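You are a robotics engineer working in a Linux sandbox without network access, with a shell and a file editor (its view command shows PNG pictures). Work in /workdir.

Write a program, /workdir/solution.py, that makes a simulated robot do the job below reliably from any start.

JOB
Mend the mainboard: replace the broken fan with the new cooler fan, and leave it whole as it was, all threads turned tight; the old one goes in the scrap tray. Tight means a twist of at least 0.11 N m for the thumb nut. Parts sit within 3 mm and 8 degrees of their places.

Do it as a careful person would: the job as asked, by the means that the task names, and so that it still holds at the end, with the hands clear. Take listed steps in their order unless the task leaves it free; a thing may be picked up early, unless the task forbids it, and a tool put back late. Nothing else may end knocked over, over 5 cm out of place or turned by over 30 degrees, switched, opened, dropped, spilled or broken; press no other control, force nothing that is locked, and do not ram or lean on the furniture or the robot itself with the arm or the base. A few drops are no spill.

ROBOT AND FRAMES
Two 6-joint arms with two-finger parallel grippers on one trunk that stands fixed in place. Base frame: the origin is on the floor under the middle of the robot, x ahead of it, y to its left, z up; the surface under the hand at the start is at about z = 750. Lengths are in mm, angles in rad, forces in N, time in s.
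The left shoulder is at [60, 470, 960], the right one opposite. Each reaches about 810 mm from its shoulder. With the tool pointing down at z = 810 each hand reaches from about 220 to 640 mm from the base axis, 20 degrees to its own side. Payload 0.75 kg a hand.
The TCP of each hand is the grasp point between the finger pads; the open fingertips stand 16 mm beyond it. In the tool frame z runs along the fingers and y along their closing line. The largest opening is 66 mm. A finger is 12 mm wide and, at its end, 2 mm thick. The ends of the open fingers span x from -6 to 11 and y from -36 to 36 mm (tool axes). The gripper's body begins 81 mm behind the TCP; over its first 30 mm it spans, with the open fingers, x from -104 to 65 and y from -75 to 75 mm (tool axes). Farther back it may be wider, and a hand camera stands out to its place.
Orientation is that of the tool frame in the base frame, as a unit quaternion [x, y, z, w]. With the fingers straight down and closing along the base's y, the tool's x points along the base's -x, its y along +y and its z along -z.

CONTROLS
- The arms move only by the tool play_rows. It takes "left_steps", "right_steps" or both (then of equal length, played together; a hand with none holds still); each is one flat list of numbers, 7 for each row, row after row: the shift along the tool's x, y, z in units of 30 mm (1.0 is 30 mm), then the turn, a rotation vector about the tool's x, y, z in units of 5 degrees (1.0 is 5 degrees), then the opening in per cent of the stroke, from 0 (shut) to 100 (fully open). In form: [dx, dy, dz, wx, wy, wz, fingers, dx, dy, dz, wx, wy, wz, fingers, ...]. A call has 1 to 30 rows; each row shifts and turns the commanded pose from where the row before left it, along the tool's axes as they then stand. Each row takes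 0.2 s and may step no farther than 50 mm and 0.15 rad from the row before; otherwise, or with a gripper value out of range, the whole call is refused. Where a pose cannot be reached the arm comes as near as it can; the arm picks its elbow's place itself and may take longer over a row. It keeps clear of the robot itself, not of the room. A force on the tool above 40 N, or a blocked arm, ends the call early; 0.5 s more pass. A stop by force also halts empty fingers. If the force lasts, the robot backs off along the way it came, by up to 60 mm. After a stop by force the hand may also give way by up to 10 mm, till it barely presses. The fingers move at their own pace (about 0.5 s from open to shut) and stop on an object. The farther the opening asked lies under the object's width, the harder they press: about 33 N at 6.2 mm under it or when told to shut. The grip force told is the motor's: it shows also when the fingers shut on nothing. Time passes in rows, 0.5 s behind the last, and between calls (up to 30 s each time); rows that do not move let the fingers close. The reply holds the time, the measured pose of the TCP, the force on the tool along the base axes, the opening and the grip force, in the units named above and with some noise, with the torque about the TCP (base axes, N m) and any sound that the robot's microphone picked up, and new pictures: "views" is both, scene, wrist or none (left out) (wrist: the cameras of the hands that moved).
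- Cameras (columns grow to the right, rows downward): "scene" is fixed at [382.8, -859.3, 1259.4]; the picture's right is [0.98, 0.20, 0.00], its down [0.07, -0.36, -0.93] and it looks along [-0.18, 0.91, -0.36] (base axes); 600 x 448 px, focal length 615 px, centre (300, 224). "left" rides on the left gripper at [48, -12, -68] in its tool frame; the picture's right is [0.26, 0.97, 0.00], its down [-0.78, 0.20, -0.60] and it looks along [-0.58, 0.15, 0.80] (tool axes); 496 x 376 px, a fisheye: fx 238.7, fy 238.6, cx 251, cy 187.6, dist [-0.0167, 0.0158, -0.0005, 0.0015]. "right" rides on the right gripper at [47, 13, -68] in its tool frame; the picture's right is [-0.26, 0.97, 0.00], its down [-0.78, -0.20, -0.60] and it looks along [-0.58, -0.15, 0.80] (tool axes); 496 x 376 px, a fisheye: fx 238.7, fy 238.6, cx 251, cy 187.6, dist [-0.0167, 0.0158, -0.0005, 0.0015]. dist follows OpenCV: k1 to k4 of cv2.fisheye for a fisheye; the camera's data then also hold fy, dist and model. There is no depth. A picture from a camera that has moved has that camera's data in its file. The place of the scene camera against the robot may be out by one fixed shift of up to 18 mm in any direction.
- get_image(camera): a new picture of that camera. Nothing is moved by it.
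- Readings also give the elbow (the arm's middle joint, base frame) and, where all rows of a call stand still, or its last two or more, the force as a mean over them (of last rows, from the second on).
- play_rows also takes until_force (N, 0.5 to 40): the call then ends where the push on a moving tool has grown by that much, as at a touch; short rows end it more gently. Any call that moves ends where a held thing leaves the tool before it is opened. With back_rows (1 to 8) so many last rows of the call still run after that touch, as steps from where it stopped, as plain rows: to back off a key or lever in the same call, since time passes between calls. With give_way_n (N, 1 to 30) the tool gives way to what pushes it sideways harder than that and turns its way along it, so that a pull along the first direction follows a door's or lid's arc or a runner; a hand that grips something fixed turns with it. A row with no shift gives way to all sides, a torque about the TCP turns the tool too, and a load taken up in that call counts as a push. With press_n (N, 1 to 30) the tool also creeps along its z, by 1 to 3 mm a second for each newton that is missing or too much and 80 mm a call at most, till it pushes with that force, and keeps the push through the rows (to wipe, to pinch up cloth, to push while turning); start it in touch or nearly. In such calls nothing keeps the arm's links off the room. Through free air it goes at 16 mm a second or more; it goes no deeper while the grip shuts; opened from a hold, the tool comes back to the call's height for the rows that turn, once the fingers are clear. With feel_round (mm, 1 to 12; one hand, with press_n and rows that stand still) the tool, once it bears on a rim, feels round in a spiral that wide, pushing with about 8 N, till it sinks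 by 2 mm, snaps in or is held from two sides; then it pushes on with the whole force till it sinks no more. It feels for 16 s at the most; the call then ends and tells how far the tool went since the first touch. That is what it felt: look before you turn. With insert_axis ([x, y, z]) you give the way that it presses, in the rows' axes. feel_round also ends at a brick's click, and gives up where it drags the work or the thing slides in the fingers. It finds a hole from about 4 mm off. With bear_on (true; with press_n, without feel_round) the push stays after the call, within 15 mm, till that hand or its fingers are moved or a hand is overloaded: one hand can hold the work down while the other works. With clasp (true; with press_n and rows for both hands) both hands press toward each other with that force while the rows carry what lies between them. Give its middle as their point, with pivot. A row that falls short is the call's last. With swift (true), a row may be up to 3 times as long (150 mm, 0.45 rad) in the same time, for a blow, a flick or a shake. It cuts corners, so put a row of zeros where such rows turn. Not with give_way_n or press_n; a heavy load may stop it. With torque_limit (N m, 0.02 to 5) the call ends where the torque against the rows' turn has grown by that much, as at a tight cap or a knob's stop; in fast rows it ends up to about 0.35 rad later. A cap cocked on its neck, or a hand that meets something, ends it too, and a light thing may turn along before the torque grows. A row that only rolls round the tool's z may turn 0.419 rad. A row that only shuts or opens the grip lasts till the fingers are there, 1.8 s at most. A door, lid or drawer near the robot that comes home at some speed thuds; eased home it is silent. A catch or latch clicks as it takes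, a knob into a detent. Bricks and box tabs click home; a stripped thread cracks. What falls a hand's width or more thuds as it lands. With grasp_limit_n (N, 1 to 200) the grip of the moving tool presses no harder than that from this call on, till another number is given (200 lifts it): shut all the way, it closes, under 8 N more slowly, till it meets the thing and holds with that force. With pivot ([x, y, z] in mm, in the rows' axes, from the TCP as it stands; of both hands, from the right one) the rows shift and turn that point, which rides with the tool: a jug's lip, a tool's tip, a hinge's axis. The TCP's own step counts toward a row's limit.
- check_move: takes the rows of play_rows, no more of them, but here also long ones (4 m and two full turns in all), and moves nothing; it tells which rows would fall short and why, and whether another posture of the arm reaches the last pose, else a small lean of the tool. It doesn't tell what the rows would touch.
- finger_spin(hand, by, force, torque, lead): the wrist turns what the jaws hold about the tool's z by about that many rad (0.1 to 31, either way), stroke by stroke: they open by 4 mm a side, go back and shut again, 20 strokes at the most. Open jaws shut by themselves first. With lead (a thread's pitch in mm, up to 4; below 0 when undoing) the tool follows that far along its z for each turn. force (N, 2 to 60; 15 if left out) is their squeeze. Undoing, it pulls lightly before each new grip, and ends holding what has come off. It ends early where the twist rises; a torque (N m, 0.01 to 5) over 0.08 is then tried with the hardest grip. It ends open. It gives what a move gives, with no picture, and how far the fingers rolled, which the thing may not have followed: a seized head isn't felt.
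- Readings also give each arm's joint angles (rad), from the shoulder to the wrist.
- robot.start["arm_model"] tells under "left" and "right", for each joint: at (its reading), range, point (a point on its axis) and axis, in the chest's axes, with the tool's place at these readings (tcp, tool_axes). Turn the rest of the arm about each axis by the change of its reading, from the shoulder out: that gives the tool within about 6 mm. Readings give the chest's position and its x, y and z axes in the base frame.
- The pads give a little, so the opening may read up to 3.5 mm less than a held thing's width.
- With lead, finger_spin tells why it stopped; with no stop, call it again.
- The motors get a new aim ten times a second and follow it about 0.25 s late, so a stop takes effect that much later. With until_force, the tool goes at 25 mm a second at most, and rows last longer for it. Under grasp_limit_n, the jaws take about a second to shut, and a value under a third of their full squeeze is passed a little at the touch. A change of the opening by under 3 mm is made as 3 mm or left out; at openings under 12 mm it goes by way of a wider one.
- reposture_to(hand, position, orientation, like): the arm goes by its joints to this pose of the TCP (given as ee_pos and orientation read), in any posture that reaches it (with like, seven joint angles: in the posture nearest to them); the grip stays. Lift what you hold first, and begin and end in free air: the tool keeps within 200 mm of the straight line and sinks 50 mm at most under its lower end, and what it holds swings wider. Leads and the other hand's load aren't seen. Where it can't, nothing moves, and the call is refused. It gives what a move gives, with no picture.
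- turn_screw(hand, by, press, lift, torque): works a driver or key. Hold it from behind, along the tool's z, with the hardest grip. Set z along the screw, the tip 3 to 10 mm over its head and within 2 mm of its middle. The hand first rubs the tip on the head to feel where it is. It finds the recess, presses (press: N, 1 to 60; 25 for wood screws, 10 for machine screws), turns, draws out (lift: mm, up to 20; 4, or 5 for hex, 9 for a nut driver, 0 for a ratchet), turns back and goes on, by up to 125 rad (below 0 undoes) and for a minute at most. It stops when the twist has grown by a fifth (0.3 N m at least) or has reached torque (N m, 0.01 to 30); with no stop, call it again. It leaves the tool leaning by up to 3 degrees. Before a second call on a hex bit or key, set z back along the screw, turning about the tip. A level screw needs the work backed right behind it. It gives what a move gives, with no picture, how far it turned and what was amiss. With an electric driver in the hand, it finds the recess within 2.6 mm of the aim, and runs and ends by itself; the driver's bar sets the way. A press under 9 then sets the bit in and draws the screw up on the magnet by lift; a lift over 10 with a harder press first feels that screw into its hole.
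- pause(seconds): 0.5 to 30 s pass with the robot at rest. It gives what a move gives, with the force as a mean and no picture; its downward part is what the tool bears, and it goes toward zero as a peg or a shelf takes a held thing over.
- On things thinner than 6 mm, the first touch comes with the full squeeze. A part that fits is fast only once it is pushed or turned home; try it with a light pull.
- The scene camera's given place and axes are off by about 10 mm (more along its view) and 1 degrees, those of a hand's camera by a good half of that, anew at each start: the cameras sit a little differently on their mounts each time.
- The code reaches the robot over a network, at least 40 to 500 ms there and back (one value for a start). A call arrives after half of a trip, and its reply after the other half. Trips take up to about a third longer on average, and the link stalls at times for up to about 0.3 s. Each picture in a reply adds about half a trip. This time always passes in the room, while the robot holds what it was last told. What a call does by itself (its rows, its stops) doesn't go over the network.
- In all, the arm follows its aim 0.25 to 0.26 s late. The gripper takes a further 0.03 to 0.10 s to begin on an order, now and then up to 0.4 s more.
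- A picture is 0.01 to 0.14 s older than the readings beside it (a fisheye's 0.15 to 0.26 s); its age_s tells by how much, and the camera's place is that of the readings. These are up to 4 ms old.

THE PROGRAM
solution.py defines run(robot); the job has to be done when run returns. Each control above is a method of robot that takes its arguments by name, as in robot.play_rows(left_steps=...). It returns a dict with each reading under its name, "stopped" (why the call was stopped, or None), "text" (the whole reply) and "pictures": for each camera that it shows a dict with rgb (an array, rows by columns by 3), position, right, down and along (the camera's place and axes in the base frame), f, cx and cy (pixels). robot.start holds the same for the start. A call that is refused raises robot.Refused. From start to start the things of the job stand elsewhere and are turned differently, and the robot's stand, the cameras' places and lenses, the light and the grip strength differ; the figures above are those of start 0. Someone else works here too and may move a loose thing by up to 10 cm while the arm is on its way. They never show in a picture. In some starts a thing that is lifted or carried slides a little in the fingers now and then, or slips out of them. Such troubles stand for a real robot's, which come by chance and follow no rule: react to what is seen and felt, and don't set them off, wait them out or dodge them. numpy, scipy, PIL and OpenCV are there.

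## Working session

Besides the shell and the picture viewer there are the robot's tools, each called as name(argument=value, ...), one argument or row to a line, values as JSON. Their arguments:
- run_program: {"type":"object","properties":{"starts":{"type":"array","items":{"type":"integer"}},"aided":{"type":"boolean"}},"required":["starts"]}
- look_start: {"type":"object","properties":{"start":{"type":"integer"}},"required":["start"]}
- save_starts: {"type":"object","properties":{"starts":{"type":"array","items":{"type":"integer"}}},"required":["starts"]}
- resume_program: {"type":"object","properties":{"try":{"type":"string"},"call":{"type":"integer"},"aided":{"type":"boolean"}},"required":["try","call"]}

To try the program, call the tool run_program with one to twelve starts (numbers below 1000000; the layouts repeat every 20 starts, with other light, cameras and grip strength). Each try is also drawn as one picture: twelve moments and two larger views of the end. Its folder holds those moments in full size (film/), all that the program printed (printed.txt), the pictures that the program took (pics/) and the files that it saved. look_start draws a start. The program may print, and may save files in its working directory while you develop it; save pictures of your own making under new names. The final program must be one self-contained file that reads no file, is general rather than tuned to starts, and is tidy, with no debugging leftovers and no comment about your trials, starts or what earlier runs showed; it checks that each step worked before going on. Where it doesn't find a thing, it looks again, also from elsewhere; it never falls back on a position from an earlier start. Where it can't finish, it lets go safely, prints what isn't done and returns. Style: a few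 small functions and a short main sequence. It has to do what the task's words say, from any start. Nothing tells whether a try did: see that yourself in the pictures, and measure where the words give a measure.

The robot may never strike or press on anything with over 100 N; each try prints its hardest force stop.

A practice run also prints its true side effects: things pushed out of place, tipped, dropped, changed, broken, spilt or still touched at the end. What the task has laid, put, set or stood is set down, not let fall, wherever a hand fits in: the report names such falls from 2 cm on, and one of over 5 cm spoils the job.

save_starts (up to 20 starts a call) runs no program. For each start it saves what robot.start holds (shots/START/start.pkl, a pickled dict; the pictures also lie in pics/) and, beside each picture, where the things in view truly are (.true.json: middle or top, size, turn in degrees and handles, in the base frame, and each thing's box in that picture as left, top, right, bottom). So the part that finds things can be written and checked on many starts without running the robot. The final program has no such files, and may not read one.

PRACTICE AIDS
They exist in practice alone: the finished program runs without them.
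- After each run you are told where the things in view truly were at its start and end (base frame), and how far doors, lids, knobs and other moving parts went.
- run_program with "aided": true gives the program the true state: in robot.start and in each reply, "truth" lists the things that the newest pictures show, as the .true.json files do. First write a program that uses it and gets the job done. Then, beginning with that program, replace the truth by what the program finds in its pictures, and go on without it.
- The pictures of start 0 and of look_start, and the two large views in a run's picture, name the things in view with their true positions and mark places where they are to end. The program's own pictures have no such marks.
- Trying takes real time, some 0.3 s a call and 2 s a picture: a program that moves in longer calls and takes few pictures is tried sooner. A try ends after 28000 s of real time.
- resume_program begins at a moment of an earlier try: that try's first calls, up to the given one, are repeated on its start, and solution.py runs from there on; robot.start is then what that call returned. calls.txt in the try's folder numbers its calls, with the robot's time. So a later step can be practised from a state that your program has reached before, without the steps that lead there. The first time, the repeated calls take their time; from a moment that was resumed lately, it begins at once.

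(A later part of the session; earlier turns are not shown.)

View /workdir/v/z.png

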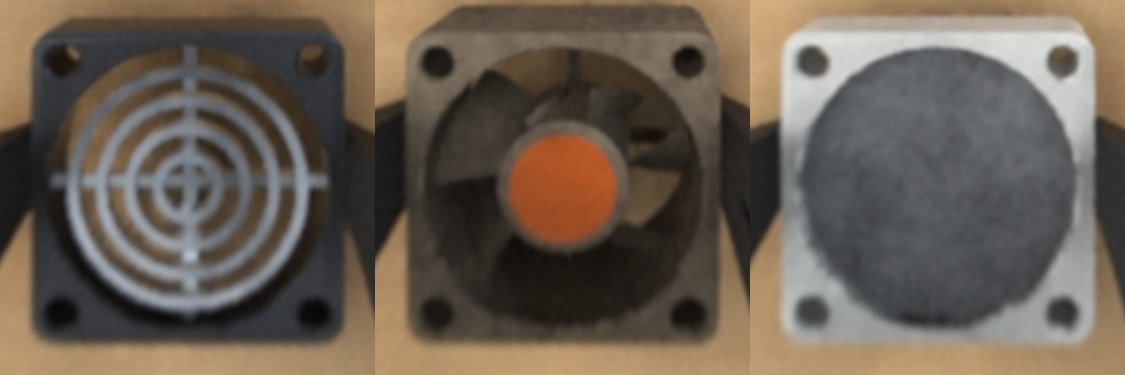

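```bash
cd /workdir && ls -la . src dev runs && cat build.py && cat src/a_geometry.py src/b_models.py
```

```text
.:
total 76
drwxr-xr-x  9 agent agent  4096 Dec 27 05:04 .
drwxr-xr-x 22 root  root   4096 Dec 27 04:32 ..
-rw-r--r--  1 agent agent   285 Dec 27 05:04 build.py
drwxr-xr-x  2 agent agent  4096 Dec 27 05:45 dev
-rw-r--r--  1 agent agent   955 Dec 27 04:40 mont.py
drwxr-xr-x  2 agent agent  4096 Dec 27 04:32 pics
drwxr-xr-x 21 agent agent  4096 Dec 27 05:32 runs
drwxr-xr-x 22 agent agent  4096 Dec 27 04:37 shots
-rw-r--r--  1 agent agent 26066 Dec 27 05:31 solution.py
drwxr-xr-x  2 agent agent  4096 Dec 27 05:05 src
drwxr-xr-x  3 agent agent  4096 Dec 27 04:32 start0
drwxr-xr-x  2 agent agent  4096 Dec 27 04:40 v

dev:
total 156
drwxr-xr-x 2 agent agent  4096 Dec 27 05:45 .
drwxr-xr-x 9 agent agent  4096 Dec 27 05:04 ..
-rw-r--r-- 1 agent agent   278 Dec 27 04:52 X11.pkl
-rw-r--r-- 1 agent agent   278 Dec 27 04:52 X8.pkl
-rw-r--r-- 1 agent agent   440 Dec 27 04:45 b1.pkl
-rw-r--r-- 1 agent agent  2625 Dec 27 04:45 b1.py
-rw-r--r-- 1 agent agent  3720 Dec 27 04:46 b2.pkl
-rw-r--r-- 1 agent agent  6183 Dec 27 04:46 b2.py
-rw-r--r-- 1 agent agent  5082 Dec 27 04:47 b3.pkl
-rw-r--r-- 1 agent agent  3210 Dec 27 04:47 b3.py
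-rw-r--r-- 1 agent agent 11268 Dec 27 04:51 b4.pkl
-rw-r--r-- 1 agent agent  3643 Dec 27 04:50 b4.py
-rw-r--r-- 1 agent agent  1426 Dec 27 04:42 base0.py
-rw-r--r-- 1 agent agent  1268 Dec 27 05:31 common.py
-rw-r--r-- 1 agent agent   820 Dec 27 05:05 dbg.py
-rw-r--r-- 1 agent agent  1188 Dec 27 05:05 e1.py
-rw-r--r-- 1 agent agent   842 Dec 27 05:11 e2.py
-rw-r--r-- 1 agent agent  1004 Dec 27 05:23 e3.py
-rw-r--r-- 1 agent agent   963 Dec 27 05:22 e4.py
-rw-r--r-- 1 agent agent  3101 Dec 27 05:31 e5.py
-rw-r--r-- 1 agent agent  2108 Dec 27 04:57 f1.py
-rw-r--r-- 1 agent agent  1718 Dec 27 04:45 geo.py
-rw-r--r-- 1 agent agent   993 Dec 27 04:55 j1.py
-rw-r--r-- 1 agent agent  2099 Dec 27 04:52 k1.py
-rw-r--r-- 1 agent agent  1548 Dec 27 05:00 k2.pkl
-rw-r--r-- 1 agent agent  3329 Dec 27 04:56 k2.py
-rw-r--r-- 1 agent agent   960 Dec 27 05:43 lib.py
-rw-r--r-- 1 agent agent  2470 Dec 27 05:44 m1.py
-rw-r--r-- 1 agent agent   868 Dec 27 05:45 m2.py
-rw-r--r-- 1 agent agent  7449 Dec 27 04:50 t1.pkl
-rw-r--r-- 1 agent agent  2349 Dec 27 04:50 t1.py
-rw-r--r-- 1 agent agent  6576 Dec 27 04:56 vis.py
-rw-r--r-- 1 agent agent   899 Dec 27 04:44 zoom.py

runs:
total 84
drwxr-xr-x 21 agent agent 4096 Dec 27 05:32 .
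drwxr-xr-x  9 agent agent 4096 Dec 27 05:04 ..
drwxr-xr-x  4 agent agent 4096 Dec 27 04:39 002_start0
drwxr-xr-x  4 agent agent 4096 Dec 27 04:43 003_start11
drwxr-xr-x  4 agent agent 4096 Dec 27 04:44 003_start8
drwxr-xr-x  4 agent agent 4096 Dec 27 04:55 004_start0
drwxr-xr-x  4 agent agent 4096 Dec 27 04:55 004_start21
drwxr-xr-x  4 agent agent 4096 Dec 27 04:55 004_start25
drwxr-xr-x  4 agent agent 4096 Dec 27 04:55 004_start34
drwxr-xr-x  4 agent agent 4096 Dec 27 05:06 005_start0
drwxr-xr-x  4 agent agent 4096 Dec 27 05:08 005_start25
drwxr-xr-x  4 agent agent 4096 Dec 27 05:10 006_start25
drwxr-xr-x  4 agent agent 4096 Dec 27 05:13 007_start25
drwxr-xr-x  4 agent agent 4096 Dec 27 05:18 008_start0
drwxr-xr-x  4 agent agent 4096 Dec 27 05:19 009_start0
drwxr-xr-x  4 agent agent 4096 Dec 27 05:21 010_start0
drwxr-xr-x  4 agent agent 4096 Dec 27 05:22 011_start0
drwxr-xr-x  4 agent agent 4096 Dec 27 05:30 012_start0
drwxr-xr-x  4 agent agent 4096 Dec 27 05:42 013_start0
drwxr-xr-x  4 agent agent 4096 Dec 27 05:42 013_start21
drwxr-xr-x  4 agent agent 4096 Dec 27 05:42 013_start25

src:
total 40
drwxr-xr-x 2 agent agent 4096 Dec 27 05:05 .
drwxr-xr-x 9 agent agent 4096 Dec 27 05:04 ..
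-rw-r--r-- 1 agent agent 1164 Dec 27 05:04 a_geometry.py
-rw-r--r-- 1 agent agent 3092 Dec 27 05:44 b_models.py
-rw-r--r-- 1 agent agent 6233 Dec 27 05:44 c_vision.py
-rw-r--r-- 1 agent agent 8318 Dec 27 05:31 d_arm.py
-rw-r--r-- 1 agent agent 2199 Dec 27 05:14 e_calibrate.py
import sys,glob
parts=sorted(glob.glob('/workdir/src/[a-y]_*.py'))
s=''.join(open(p).read() for p in parts)
for extra in sys.argv[1:]: s+='\n'+open(extra).read()
open('/workdir/solution.py','w').write(s.rstrip()+'\n')
compile(s,'solution.py','exec');print(len(s.splitlines()),'lines')
"""Replace the mainboard's broken fan with the new one and build the stack up again."""
import cv2
import numpy as np
from scipy.ndimage import gaussian_filter1d
from scipy.optimize import least_squares
from scipy.spatial.transform import Rotation

inv, norm = np.linalg.inv, np.linalg.norm
TABLE = 750.0


class Trouble(Exception):
    """A step did not work and cannot be mended."""


# ---------------------------------------------------------------- poses

def pose(place=(0, 0, 0), turn=(0, 0, 0)):
    T = np.eye(4)
    T[:3, :3], T[:3, 3] = Rotation.from_rotvec(turn).as_matrix(), place
    return T


def upright(x, y, z, yaw=0.0):
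    return pose((x, y, z), (0, 0, yaw))


def turn_of(T):
    return Rotation.from_matrix(T[:3, :3]).as_rotvec()


def yaw_of(T):
    return np.arctan2(T[1, 0] - T[0, 1], T[0, 0] + T[1, 1])


def raised(T, height):
    return pose((0, 0, height)) @ T


def apply(T, points):
    return np.asarray(points, float) @ T[:3, :3].T + T[:3, 3]


def hand_down(place, yaw=0.0, lean=0.0):
    """Tool pose with the fingers down, leaning about their closing line."""
    return upright(*place, yaw) @ pose(turn=(0, np.pi - lean, 0))


# ---------------------------------------------------------------- shapes of the things
# A shape is a table of edge points: x, y, outward normal, foot and top height,
# the colour direction in which the inside is brighter, and a flag for thin lines.

ANY, DARK, BRIGHT, GOLD, RED = (0, 0, 0), (-1, -1, -1), (1, .5, 1), (1, .7, -.3), (1, -.7, -.5)


def prism(x, y, half_x, half_y, radius, foot, top, tint, step=3.0):
    """Upright box with rounded corners; a foot of nan is not seen."""
    rows = []
    for angle in np.arange(4) * np.pi / 2:
        n = np.array([np.cos(angle), np.sin(angle)])
        t = np.array([-n[1], n[0]])
        out, half = abs(n) @ (half_x, half_y), abs(t) @ (half_x, half_y) - radius
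        for s in np.linspace(-half, half, round(2 * half / step) + 2)[1:-1]:
            rows.append([*(out * n + s * t), *n])
        count = max(2, round(radius * 1.6 / step)) if radius else 0
        for k in range(count):
            d = np.cos((k + .5) * np.pi / 2 / count) * n + np.sin((k + .5) * np.pi / 2 / count) * t
            rows.append([*((out - radius) * n + half * t + radius * d), *d])
    rest = [foot, top, *(np.array(tint) / max(norm(tint), 1)), 0]
    return np.c_[np.array(rows) + (x, y, 0, 0), np.tile(rest, (len(rows), 1))]


def disc(x, y, radius, foot, top, tint, step=1.5):
    return prism(x, y, radius, radius, radius, foot, top, tint, step)


def stripe(a, b, z, tint, count=20):
    t = np.subtract(b, a) / norm(np.subtract(b, a))
    rest = [-t[1], t[0], z, z, *(np.array(tint) / norm(tint)), 1]
    return np.c_[np.linspace(a, b, count), np.tile(rest, (count, 1))]


def corners(shape):
    points = np.vstack([shape[:, [0, 1, 4]], shape[:, [0, 1, 5]]])
    return points[~np.isnan(points[:, 2])]


# The mainboard on its mat, about the foot of the fan stack.
BOARD = np.vstack(
    [prism(.1, 0, 94.8, 99.75, 0, np.nan, 8.1, (-1, 0, 1), 5),
     prism(.2, 0, 84.8, 84.8, 0, 16.7, 17.4, (-1, -.4, -1), 5),
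     prism(-3.95, -77.9, 26.1, 5.05, 0, np.nan, 30.8, BRIGHT),
     disc(-51.8, 0, 10.6, np.nan, 21.7, BRIGHT, 3),
     stripe((-72, -16), (-72, 66), 28.6, GOLD)]
    + [stripe((-60, y), (50, y), 23.75, GOLD) for y in (-65.9, -55.9)]
    + [prism(x, y, 2.75, 2.8, 0, np.nan, 27.7, BRIGHT) for x in (-67.2, 55.6) for y in (-65.9, -55.9)]
    + [disc(-26 + 12.48 * k, 61.9, 3.35, 26.5, 26.5, BRIGHT, 3) for k in range(6)]
    + [prism(x, y, half, half, 0, 17.6, 19.1, (.5, -1, .3))
       for x, y, half in ((-54.75, -34.95, 8.9), (-53.25, 25.4, 4.4), (-52.8, 52.9, 6.95))]
    + [prism(74.9, y, 11.1, half, 0, top, top, BRIGHT) for y, half, top in
       ((-56, 7, 47.6), (-24, 16, 30.6), (9.9, 9, 45.6), (34.9, 9, 45.6), (57.9, 8, 33.6))])
HEAT_SINK = corners(prism(0, 0, 31, 31, 1, 18, 47.6, BRIGHT, 99))
STUDS = ((-20, 20), (20, -20))
STUD_TOP = 110.6
# Corners round one finger, in the tool frame with the jaws shut.
FINGER = np.array([(6, 0, 16), (-4, 0, 16), (6, 2, 16), (-4, 2, 16), (25, 0, -38), (25, 14, -38), (-25, 0, -50),
                   (32, 0, -48), (32, 18, -48), (-25, 14, -50), (16, 8, -11), (-14, 0, -17)], float)
```

```bash
cd /workdir && cat src/c_vision.py
```

```text
# ---------------------------------------------------------------- seeing

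class View:
    """A picture of a hand's camera, with the hand's pose at the time."""

    def __init__(self, picture, tool, mount, width):
        self.lens, self.image = picture, picture["rgb"].astype("f4")
        self.tool, self.camera = tool, tool @ mount
        self.to_camera = inv(self.camera)
        rows, columns = np.indices(self.image.shape[:2])
        dark_rim = np.hypot(columns - picture["cx"], rows - picture["cy"]) > 240
        jaws = [apply(tool, (FINGER + (0, width / 2, 0)) * (1, side, 1)) for side in (1, -1)]
        self.clear = self.without(jaws, ~dark_rim, 3)

    def pixels(self, points):
        P = apply(self.to_camera, points)
        r = np.hypot(P[..., 0], P[..., 1]) + 1e-9
        angle = np.arctan2(r, P[..., 2])
        scale = angle * np.polyval([*self.lens["dist"][::-1], 1], angle ** 2) / r
        return P[..., :2] * scale[..., None] * (self.lens["f"], self.lens["fy"]) + (self.lens["cx"], self.lens["cy"])

    def without(self, bodies, clear=None, margin=2):
        """Mask of the picture less what these convex bodies hide."""
        clear = (self.clear if clear is None else clear).astype("u1")
        for body in bodies:
            hull = cv2.convexHull(self.pixels(body).round().astype("i4"))
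            cv2.fillConvexPoly(clear, hull, 0)
            cv2.polylines(clear, [hull], True, 0, 2 * margin + 1)
        return clear

    def plan(self, centre, half, z, grain):
        """The plane at height z as seen from above: its points, colours and where it shows."""
        steps = np.arange(-half, half + grain / 2, grain)
        points = np.stack(np.meshgrid(centre[0] + steps, centre[1] + steps, [z], indexing="ij"), -1)[:, :, 0]
        uv = self.pixels(points)
        return points, sample(self.image, uv), sample(self.clear, uv) > 0

    def edges(self, T, shape, reach, clear):
        """Outline points of a shape at T, and the picture's edges next to them."""
        eye = apply(inv(T), self.camera[:3, 3])
        front = ((eye[:2] - shape[:, :2]) * shape[:, 2:4]).sum(1) > 0
        P = np.c_[shape[:, :2], np.where(front, shape[:, 4], shape[:, 5])]
        shape, P = shape[~np.isnan(P[:, 2])], P[~np.isnan(P[:, 2])]
        uv = self.pixels(apply(T, P))
        along = self.pixels(apply(T, P + shape[:, [3, 2, 2]] * (-.1, .1, 0))) - uv
        along /= norm(along, axis=1, keepdims=True)
        across = along[:, ::-1] * (-1, 1)
        s = np.arange(-reach - 3, reach + 3.1, .5)
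        line = uv[:, None] + s[:, None] * across[:, None]
        colours = sum(sample(self.image, line + k * along[:, None]) for k in (-1, 0, 1)) / 3
        slope = -2 * gaussian_filter1d(colours, 1.4, axis=1, order=1)
        lines = shape[:, 9] > 0
        slope[lines] = -6 * gaussian_filter1d(colours[lines], 2, axis=1, order=2)
        tint = shape[:, None, 6:9]
        e = np.where(tint.any(2), (slope * tint).sum(2), norm(slope, axis=2))
        peak = (e > np.roll(e, 1, 1)) & (e >= np.roll(e, -1, 1)) & (abs(s) <= reach)
        score = peak * e * np.exp(-.5 * (s / reach) ** 2)
        i, j = np.arange(len(P)), score.argmax(1)
        a, b, c = e[i, j - 1], e[i, j], e[i, j + 1]
        shift = s[j] + .25 * (a - c) / np.minimum(a - 2 * b + c, -1e-6)
        shown = sample(clear, uv[:, None])[:, 0] > 0
        found = shown & (score[i, j] > 2.5)
        return P[found], (uv + shift[:, None] * across)[found], across[found], shown.sum()

    def fit(self, guess, shape, spread, reaches, clear):
        """Pose at which the shape's outline lies on the picture's edges, and the share of it that does."""
        x, firmness = np.zeros(6), np.diag(1 / np.square(spread))
        nudges = np.array([.05] * 3 + [5e-4] * 3)
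        for reach in reaches:
            P, uv, across, shown = self.edges(guess @ pose(x[:3], x[3:]), shape, reach, clear)

            def miss(x):
                return ((self.pixels(apply(guess @ pose(x[:3], x[3:]), P)) - uv) * across).sum(1)

            start, first = x, miss(x)
            J = np.stack([miss(x + d) - first for d in np.diag(nudges)], 1) / nudges
            for width in np.geomspace(reach / 1.5, reach / 5, 6):
                r = first + J @ (x - start)
                w = 1 / (1 + (r / width) ** 2) ** 2 / (reach / 3) ** 2
                x = x - np.linalg.solve(J.T @ (w[:, None] * J) + firmness, J.T @ (w * r) + firmness @ x)
        return guess @ pose(x[:3], x[3:]), (abs(miss(x)) < .7).sum() / max(shown, len(shape) / 5)


def sample(image, uv):
    return cv2.remap(image, uv[..., 0].astype("f4"), uv[..., 1].astype("f4"), cv2.INTER_LINEAR)


def fit_board(view, guess, top=116.0, held=(), tries=1):
    """The board's pose near a guess, or None. The stack up to `top` and held bodies hide parts of it."""
    stack = corners(prism(0, 0, 28, 28, 8, 47, top, BRIGHT, 99))
    scatter = np.random.default_rng(0)
    for attempt in range(tries):
        T = guess @ pose(*scatter.normal(size=(2, 3)) * [[4, 4, 10], [.07, .07, .04]]) if attempt else guess
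        for reaches in ((14, 10, 7, 5, 3), (3, 2, 1.5)):
            clear = view.without([apply(T, HEAT_SINK), apply(T, stack), *held])
            T, share = view.fit(T, BOARD, [15, 15, 15, .1, .1, .1], reaches, clear)
        view.share, view.tries = share, attempt
        if share > .7:
            return T
    return None


def search_board(view):
    """The board's pose from the largest green patch of the picture, or None."""
    points, colours, shown = view.plan(view.tool[:2, 3], 400, TABLE + 17, 2)
    green = shown & (colours[..., 1] > 1.25 * colours[..., 0] + 5) & (colours[..., 1] > 1.1 * colours[..., 2])
    green = cv2.morphologyEx(green.astype("u1"), cv2.MORPH_CLOSE, np.ones((9, 9)))
    count, labels, stats, _ = cv2.connectedComponentsWithStats(green)
    if count < 2 or stats[1:, 4].max() < 2000:
        return None
    centre, _, degrees = cv2.minAreaRect(points[labels == 1 + stats[1:, 4].argmax()][:, :2].astype("f4"))
    for yaw in np.radians((degrees + 45) % 90 - 45 + np.array([0, 90, -90, 180])):
        board = fit_board(view, upright(*centre, TABLE, yaw), tries=40)
        if board is not None:
            return board
    return None
```

```bash
cd /workdir && cat src/d_arm.py src/e_calibrate.py
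```

```text
# ---------------------------------------------------------------- the arms

JOINTS = [0, 1, 3, 4, 5, 6]
STROKE = 66.0
FRICTION = np.array([2.0, 11.0, 8.0, 3.5, 5.0, 2.5]) / 1000  # how far a joint trails its aim, rad


class Arm:
    """One arm. Its poses are true ones: readings set right by the joint offsets that calibrate() finds."""

    def __init__(self, robot, side):
        self.robot, self.side = robot, side
        model, chest = robot.start["arm_model"][side], np.array(robot.start["chest position"])
        self.zero, self.range, points, axes = (np.array(model[k])[JOINTS] for k in ("at", "range", "point", "axis"))
        self.points, self.axes = points + chest, axes / norm(axes, axis=1, keepdims=True)
        self.rest = pose(chest + model["tcp"], turn_of(np.array(model["tool_axes"]).T))
        self.handed = np.sign(self.axes[5] @ self.rest[:3, 2])
        self.points[5], self.axes[5] = self.rest[:3, 3], self.handed * self.rest[:3, 2]
        self.offsets = np.zeros(6)
        self.read(robot.start)
        lens = robot.start["pictures"][side]
        self.mount = inv(self.tool) @ pose(lens["position"], turn_of(np.c_[lens["right"], lens["down"], lens["along"]]))
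        self.aim, self.sag, self.way, self.opening = self.q.copy(), np.zeros(6), np.zeros(6), STROKE

    def chain(self, q):
        """Tool pose at these joint angles, and its Jacobian."""
        T, lines = np.eye(4), []
        for point, axis, angle in zip(self.points, self.axes, q - self.zero):
            lines.append((apply(T, point), T[:3, :3] @ axis))
            step = pose(turn=axis * angle)
            step[:3, 3] = point - step[:3, :3] @ point
            T = T @ step
        T, (points, axes) = T @ self.rest, np.swapaxes(lines, 0, 1)
        return T, np.c_[np.cross(axes, T[:3, 3] - points), axes].T

    def solve(self, goal, q):
        """Joint angles near q that give this pose, or None."""
        for _ in range(30):
            T, J = self.chain(q)
            error = np.r_[goal[:3, 3] - T[:3, 3], turn_of(goal @ inv(T))]
            if norm(error[:3]) < .01 and norm(error[3:]) < 1e-4:
                return q
            step = np.linalg.solve(J, error)
            q = q + step * min(1, .4 / abs(step).max())
        return None

    def joints_for(self, goal):
        """Readings at which the tool is at this pose, or None if it is out of reach."""
        heading = np.arctan2(*(goal[:2, 3] - self.points[0, :2])[::-1]) * self.axes[0, 2]
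        q = np.array([heading, .3, 1.5, 0, 1.3, 0])
        q[5] = self.handed * yaw_of(inv(self.chain(q)[0]) @ goal)
        q = self.solve(goal, q)
        if q is None:
            return None
        q = (q - self.offsets + np.pi) % (2 * np.pi) - np.pi
        return q if (q > self.range[:, 0] + .12).all() and (q < self.range[:, 1] - .12).all() else None

    def read(self, reply):
        """Take over a reply. The joint angles read coarsely, so the tool's pose refines them."""
        q = np.array(reply[self.side + "_joint angles"])[JOINTS]
        T, J = self.chain(q)
        told = pose(reply[self.side + "_ee_pos"], Rotation.from_quat(reply[self.side + "_orientation"]).as_rotvec())
        weights = np.array([8, 8, 8, 1600, 1600, 1600])
        error = weights * np.r_[told[:3, 3] - T[:3, 3], turn_of(told @ inv(T))]
        J = weights[:, None] * J
        self.q = q + np.linalg.solve(J.T @ J + 1800 ** 2 * np.eye(6), J.T @ error)
        self.width, self.reply = reply[self.side + "_gripper_width"], reply
        return reply

    @property
    def tool(self):
        return self.chain(self.q + self.offsets)[0]

    def play(self, aims, openings=None, **options):
        """Lead the joints through these aims, a row or more for each. Tells whether nothing stopped them."""
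        path, rows = [self.aim], []
        for aim, self.opening in zip(aims, openings or [self.opening] * len(aims)):
            step = inv(self.chain(path[-1])[0]) @ self.chain(aim)[0]
            limit = .14 if (aim != path[-1])[:5].any() else .41
            count = int(max(norm(step[:3, 3]) / 45, norm(turn_of(step)) / limit, abs(aim - path[-1]).max() / .41)) + 1
            for q in np.linspace(path[-1], aim, count + 1)[1:]:
                step = inv(self.chain(path[-1])[0]) @ self.chain(q)[0]
                rows.append([*step[:3, 3] / 30, *np.degrees(turn_of(step)) / 5, 100 * self.opening / STROKE])
                path.append(q)
        for first in range(0, len(rows), 30):
            steps = {self.side + "_steps": np.round(rows[first:first + 30], 6).ravel().tolist()}
            self.read(self.robot.play_rows(**steps, **options))
            self.aim = path[min(first + 30, len(rows))]
            if self.reply["stopped"]:
                log('STOP', self.reply["stopped"])
                return False
        return True

    def move(self, goal, pace=30.0, **options):
        """Go to a pose in a straight line, `pace` mm a row, leading each joint by its friction."""
        end, start = self.joints_for(goal), self.tool
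        if end is None:
            raise Trouble(f"the {self.side} hand cannot reach {goal[:3, 3].round()}")
        swing = abs(end - self.q)
        count = int(max(norm(goal[:3, 3] - start[:3, 3]) / pace, (swing[[0, 3, 5]].sum() + swing[[1, 2, 4]].max()) / .1)) + 1
        aims, last = [], self.q
        for share in np.arange(1, count + 1) / count:
            q = self.q + share * (end - self.q) + self.offsets
            T = self.chain(q)[0]
            T[:3, 3] = start[:3, 3] + share * (goal[:3, 3] - start[:3, 3])
            straight = self.solve(T, q)
            q = (q if straight is None else straight) - self.offsets
            moving = abs(q - last) > 4e-4
            self.way, last = np.where(moving, np.sign(q - last), self.way), np.where(moving, q, last)
            aims.append(q + self.sag + FRICTION * self.way)
        before = self.q
        arrived = self.play(aims + aims[-1:], **options)
        if arrived:
            slid = (self.q - before) * self.way > .002
            self.sag += .7 * slid * (self.aim - self.q - FRICTION * self.way - self.sag)
        return arrived

    def settle(self, goal, within=1.0, pace=30.0):
        """Go to a pose and make up for what the soft joints leave."""
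        self.move(goal, pace)
        end = self.joints_for(goal)
        for self.count in range(12):
            T, J = self.chain(self.q + self.offsets)
            if norm(T[:3, 3] - goal[:3, 3]) < within and norm(turn_of(inv(T) @ goal)) < within / 50:
                break
            error = end - self.q
            error *= abs(error) * np.maximum(norm(J[:3], axis=0), 60) > .5 * within
            way = np.where(error != 0, np.sign(error), self.way)
            self.play([self.aim + .7 * error + .6 * FRICTION * (way - self.way)] * 2)
            self.way = way

    def eased(self, roll=None):
        """The aim that leaves no pull on the joints, so that they stay put; with the wrist turned to `roll`."""
        aim = self.aim - FRICTION * self.way
        self.way = np.zeros(6)
        return aim if roll is None else np.r_[aim[:5], roll]

    def jaws(self, opening, **options):
        aim = self.eased()
        self.play([aim, aim], [self.opening, opening], **options)

    def look(self):
        self.play([self.eased()], views="wrist")
        return View(self.reply["pictures"][self.side], self.tool, self.mount, self.width)

    def calibrate(self, sights, board, nominal, board_known):
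        """Joint offsets, camera mount and board pose from sights (readings, board in the camera)."""
        def unpack(x):
            return x[:6], pose(x[6:9]) @ nominal @ pose(turn=x[9:12]), board @ upright(*x[12:])

        def misfit(x):
            offsets, mount, place = unpack(x)
            errors = [inv(place) @ self.chain(q + offsets)[0] @ mount @ seen for q, seen in sights]
            return np.hstack([np.r_[E[:3, 3], 150 * turn_of(E)] / .3 for E in errors] + [x / spread])

        spread = np.array([.03, .01, .01, .08, .02, .05, 7, 3, 7, .01, .01, .01]
                          + ([1, 1, 1, .005] if board_known else [99, 99, 1, 1]))
        best = least_squares(misfit, np.zeros(16), x_scale=spread, loss="soft_l1", f_scale=2)
        self.offsets, self.mount, board = unpack(best.x)
        self.dbg = best
        return board


# ---------------------------------------------------------------- getting to know the arms

HOME = {"left": hand_down((330, 400, 1000)), "right": hand_down((330, -500, 1000))}
SIGHTS = ((0, 0, 0), (0, .4, 0), (0, 0, 1.2), (0, 0, 2.4), (-1, .35, .3), (1, .35, -.3), (0, 0, -2.4), (0, 0, -1.2))


def sight_pose(arm, target, swing, lean, roll):
    """A pose within reach from which the hand's camera has the target in full view."""
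    heading = np.arctan2(*(target[:2] - arm.points[0, :2])[::-1])
    for more in np.arange(0, 1.01, .1):
        T = upright(*target, heading) @ pose(turn=(0, -more, 0)) @ hand_down((0, 0, 0), swing, lean * (1 - .6 * more))
        T = T @ pose(turn=(0, 0, roll)) @ pose(-arm.mount[:3, 3] - (225 + 230 * more) * np.array([-.25, 0, .97]))
        if T[2, 3] > TABLE + 160 and arm.joints_for(T) is not None:
            return T
    return None


def find_board(arm):
    """Look for the board from several places."""
    for x, y in ((340, -200), (430, -300), (290, -150), (430, -100), (320, -400)):
        arm.move(hand_down((x, y, 1010), lean=-.25))
        view = arm.look()
        board = search_board(view)
        if board is not None:
            return view, board
    raise Trouble("the mainboard is not to be seen")


def calibrate(arm, board, sights):
    """Look at the board from all round to learn the arm's errors. Returns the board's pose."""
    nominal, known = arm.mount, not sights
    for swing, lean, roll in SIGHTS:
        if sights:
            board = arm.calibrate(sights, board, nominal, known)
        goal = sight_pose(arm, apply(board, (0, 0, 20)), swing, lean, roll)
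        if goal is None:
            continue
        arm.move(goal)
        view = arm.look()
        seen = fit_board(view, board, tries=20)
        seen = search_board(view) if seen is None else seen
        log('sight', goal[:3, 3], view.share, view.tries, None if seen is None else show(inv(board) @ seen))
        if seen is not None:
            sights.append((arm.q, view.to_camera @ seen))
    if len(sights) < 5:
        raise Trouble(f"the {arm.side} hand's camera cannot make out the mainboard")
    return arm.calibrate(sights, board, nominal, known)
```

```bash
cd /workdir && cat dev/dbg.py dev/common.py dev/e5.py dev/lib.py dev/m2.py
```

```text
import pickle, time
np.set_printoptions(precision=2, suppress=True, linewidth=200)
_LOG = open('log.txt', 'w')
def show(T): return np.r_[T[:3, 3], np.degrees(turn_of(T))]
def log(*a):
    print(*[round(float(x), 2) if isinstance(x, (float, np.floating)) else x for x in a], file=_LOG, flush=True)
def truth(reply, *names):
    return [(t['name'], t.get('centre'), t.get('yaw'), t.get('tilt')) for t in reply.get('truth', []) if not names or any(n in t['name'] for n in names)]
def brief(r, side='right'):
    return r['t'], r[side + '_ee_pos'], 'F', r[side + '_contact_force'], 'M', r[side + '_ft_torque'], 'w', r[side + '_gripper_width'], r[side + '_grip_force'], r['stopped']
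def words(r):
    return ' | '.join(l for l in r['text'].splitlines() if not l.startswith(('left_', 'right_', 'chest', 't:', 'truth')))[:600]
def start_up(robot, left=False):
    R, L = Arm(robot, 'right'), Arm(robot, 'left')
    L.move(HOME['left'])
    view, seen = find_board(R)
    board = calibrate(R, upright(*seen[:2, 3], TABLE, yaw_of(seen)), [(R.q, view.to_camera @ seen)])
    log('cal', np.degrees(R.offsets), R.dbg.x[6:9], np.degrees(R.dbg.x[9:12]), show(board), 'rms', (R.dbg.fun[:-16].reshape(-1, 6) * .3).std(0))
    return R, L, board
def save(name, board, *arms, **more):
    pickle.dump(dict(board=board, more=more, **{A.side: {k: getattr(A, k) for k in ('offsets', 'mount', 'aim', 'sag', 'way', 'opening')} for A in arms}), open(name + '.pkl', 'wb'))
    log('saved', name, 't', arms[0].reply['t'])
def restore(robot, path):
    d = pickle.load(open(path, 'rb'));first = robot.start
    robot.start = pickle.load(open(d['more']['start'], 'rb')) if 'start' in d['more'] else first
    arms = [Arm(robot, s) for s in ('right', 'left')]
    for A in arms:
        A.__dict__.update(d[A.side]); A.read(first)
    return arms[0], arms[1], d['board']
SHOTS = []
def shot(A, tag, **more):
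    v = A.look()
    SHOTS.append(dict(tag=tag, pic=v.lens, tool=v.tool, mount=A.mount, width=A.width, truth=A.reply.get('truth'), **more))
    return v
def dump(): pickle.dump(SHOTS, open('shots.pkl', 'wb'))
def run(robot):
    try: main(robot)
    finally: dump()
def main(robot):
    t0 = time.time()
    R, L, board = start_up(robot)
    def tell(tag, ref=None): log(tag, apply(inv(board), R.tool[:3, 3]), *brief(R.reply)[2:], 't', R.reply['t'], time.time() - t0)
    def see(tag, top=116, held=()):
        nonlocal board
        v = shot(R, tag, board=board); b = fit_board(v, board, top, held, 5)
        if b is not None:
            d = show(inv(board) @ b); board = upright(*b[:2, 3], board[2, 3], yaw_of(b)); SHOTS[-1]['board'] = b
        log(tag, 'see', v.share, d if b is not None else None)
    def park(name, grip_z, spot, width):
        here = R.tool
        high = hand_down((*spot, here[2, 3]))
        R.move(high)
        goal = hand_down((*spot, board[2, 3] + grip_z))
        R.move(raised(goal, 15)); shot(R, name + ' over table'); R.settle(raised(goal, -.5), 1.5, 6); tell('down')
        R.jaws(min(66, width + 14)); R.move(raised(goal, 30)); shot(R, name + ' on table'); log(truth(R.reply, name.split()[0])); R.move(high)
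    bx, by = board[:2, 3]
    spots = [(260 + 40 * i, by - 135) for i in range(4)] + [(255 + 75 * (i % 2), by - 200 - 85 * (i // 2)) for i in range(4)]
    for stud in STUDS:
        R.opening = 30
        R.move(board @ hand_down((*stud, 145))); see('nut above')
        R.play([R.eased(2.75)])
        yaw = yaw_of(inv(board) @ R.tool @ inv(hand_down((0, 0, 0))))
        goal = board @ hand_down((*stud, 106 + 16), yaw)
        R.settle(goal, .7, 10); tell('at %d' % R.count)
        R.play([R.eased()], grasp_limit_n=15)
        for k in range(8):
            a = R.aim + np.linalg.solve(R.chain(R.q)[1], [0, 0, .6, 0, 0, 0]); b = np.r_[a[:5], -2.75]
            R.play([a, a, b], [30, 0, 0]); tell('stroke')
            if k < 7: R.play([b, a], [30, 30])
        R.move(raised(R.tool, 15), 4); tell('lifted'); see('nut held')
        R.move(board @ hand_down((*stud, 140))); see('nut held')
        park('nut', 16 + 3, spots.pop(0), 18)
    for stud in STUDS:
        R.opening = 27
        R.move(board @ hand_down((*stud, 145))); see('spacer above')
        R.settle(board @ hand_down((*stud, 93.6 + 2.5 + 16)), .7, 10); tell('at %d' % R.count)
        R.jaws(0); tell('shut'); see('spacer gripped')
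        R.move(raised(R.tool, 24), 4); tell('lifted'); see('spacer held')
        park('spacer', 16 + 2.5, spots.pop(0), 13)
    for name, foot in (('grille', 85.6), ('filter', 76.6), ('duct', 62.6), ('broken', 47.6)):
        R.opening = 66
        R.move(board @ hand_down((0, 0, 140))); see(name + ' above')
        R.settle(board @ hand_down((0, 0, foot + 2.5 + 16)), .7, 10); tell('at %d' % R.count)
        R.jaws(0); tell('shut'); see(name + ' gripped')
        R.move(raised(R.tool, 117 - foot), 4); tell('lifted'); see(name + ' held'); log(truth(R.reply, 'mainb', name))
        park(name, 16 + 2.5, spots.pop(0), 50)
    R.move(board @ hand_down((0, 0, 140))); see('empty')
    R.move(board @ hand_down((-40, 0, 140))); see('empty')
    R.move(hand_down((bx, by - 200, 900), lean=-.2)); shot(R, 'all')
    save('end', board, R, L, start=None)
import sys,pickle,glob,os,time
exec(''.join(open(p).read() for p in sorted(glob.glob('/workdir/src/[a-y]_*.py'))))
np.set_printoptions(precision=2,suppress=True,linewidth=200)
def show(T): return np.r_[T[:3, 3], np.degrees(turn_of(T))]
def log(*a): pass
def shots(run): return pickle.load(open(f'/workdir/runs/{run}/shots.pkl','rb'))
def view(s): return View(s['pic'],s['tool'],s['mount'],s['width'])
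def crop(v,c,h,k,marks=()):
    M=np.array([[k,0,k*(h-c[0])],[0,k,k*(h-c[1])]],float)
    im=cv2.warpAffine(v.lens['rgb'],M,(2*h*k,2*h*k),flags=cv2.INTER_CUBIC)
    for uv,col in marks:
        for u in uv: cv2.circle(im,tuple(np.round(M@np.r_[u,1]).astype(int).tolist()),1,col,-1)
    return im
def sheet(ims,cols,out='/workdir/v/z.png'):
    ims=list(ims)+[ims[0]*0]*(-len(ims)%cols)
    cv2.imwrite(out,np.vstack([np.hstack(ims[i:i+cols]) for i in range(0,len(ims),cols)])[...,::-1])
def label(im,t): cv2.putText(im,t,(3,14),0,.45,(255,0,255),1);return im
exec(open('/workdir/dev/lib.py').read())
def shape(n,d):
    h=12 if n=='nut' else 10
    return np.vstack([disc(0,0,d[0],d[2],h,ANY,1.),disc(0,0,d[1],h,h,ANY,.7),disc(0,0,d[0],h,np.nan,ANY,1.)])
for n,Ds in (('nut',[(9,2.1,f) for f in (1,2,2.5,3,3.5,4)]),('spacer',[(6.5,2.65,0),(6.5,2.75,0)])):
  for d in Ds:
    out=[];sh=[]
    for run in ('013_start0','013_start21','013_start25'):
        for s in shots(run):
            if s['tag'].split()[0]!=n or s['tag'].endswith(('above','on table')):continue
            v=view(s);T=v.tool@pose((0,0,18.5),(0,np.pi,0))
            T,a=v.fit(T,shape(n,d),[3,3,3,.005,.005,1e-4],(10,7,5,3,2,1.5),v.clear*0+1);sh.append(a);out.append(show(inv(v.tool)@T)[:3])
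    out=np.array(out).reshape(6,3,3);print(n,d,np.mean(sh).round(3),out.std(1).mean(0),out.mean((0,1)))
    if d in((9,2.1,3),(6.5,2.65,0)):print(out.reshape(6,9))
```

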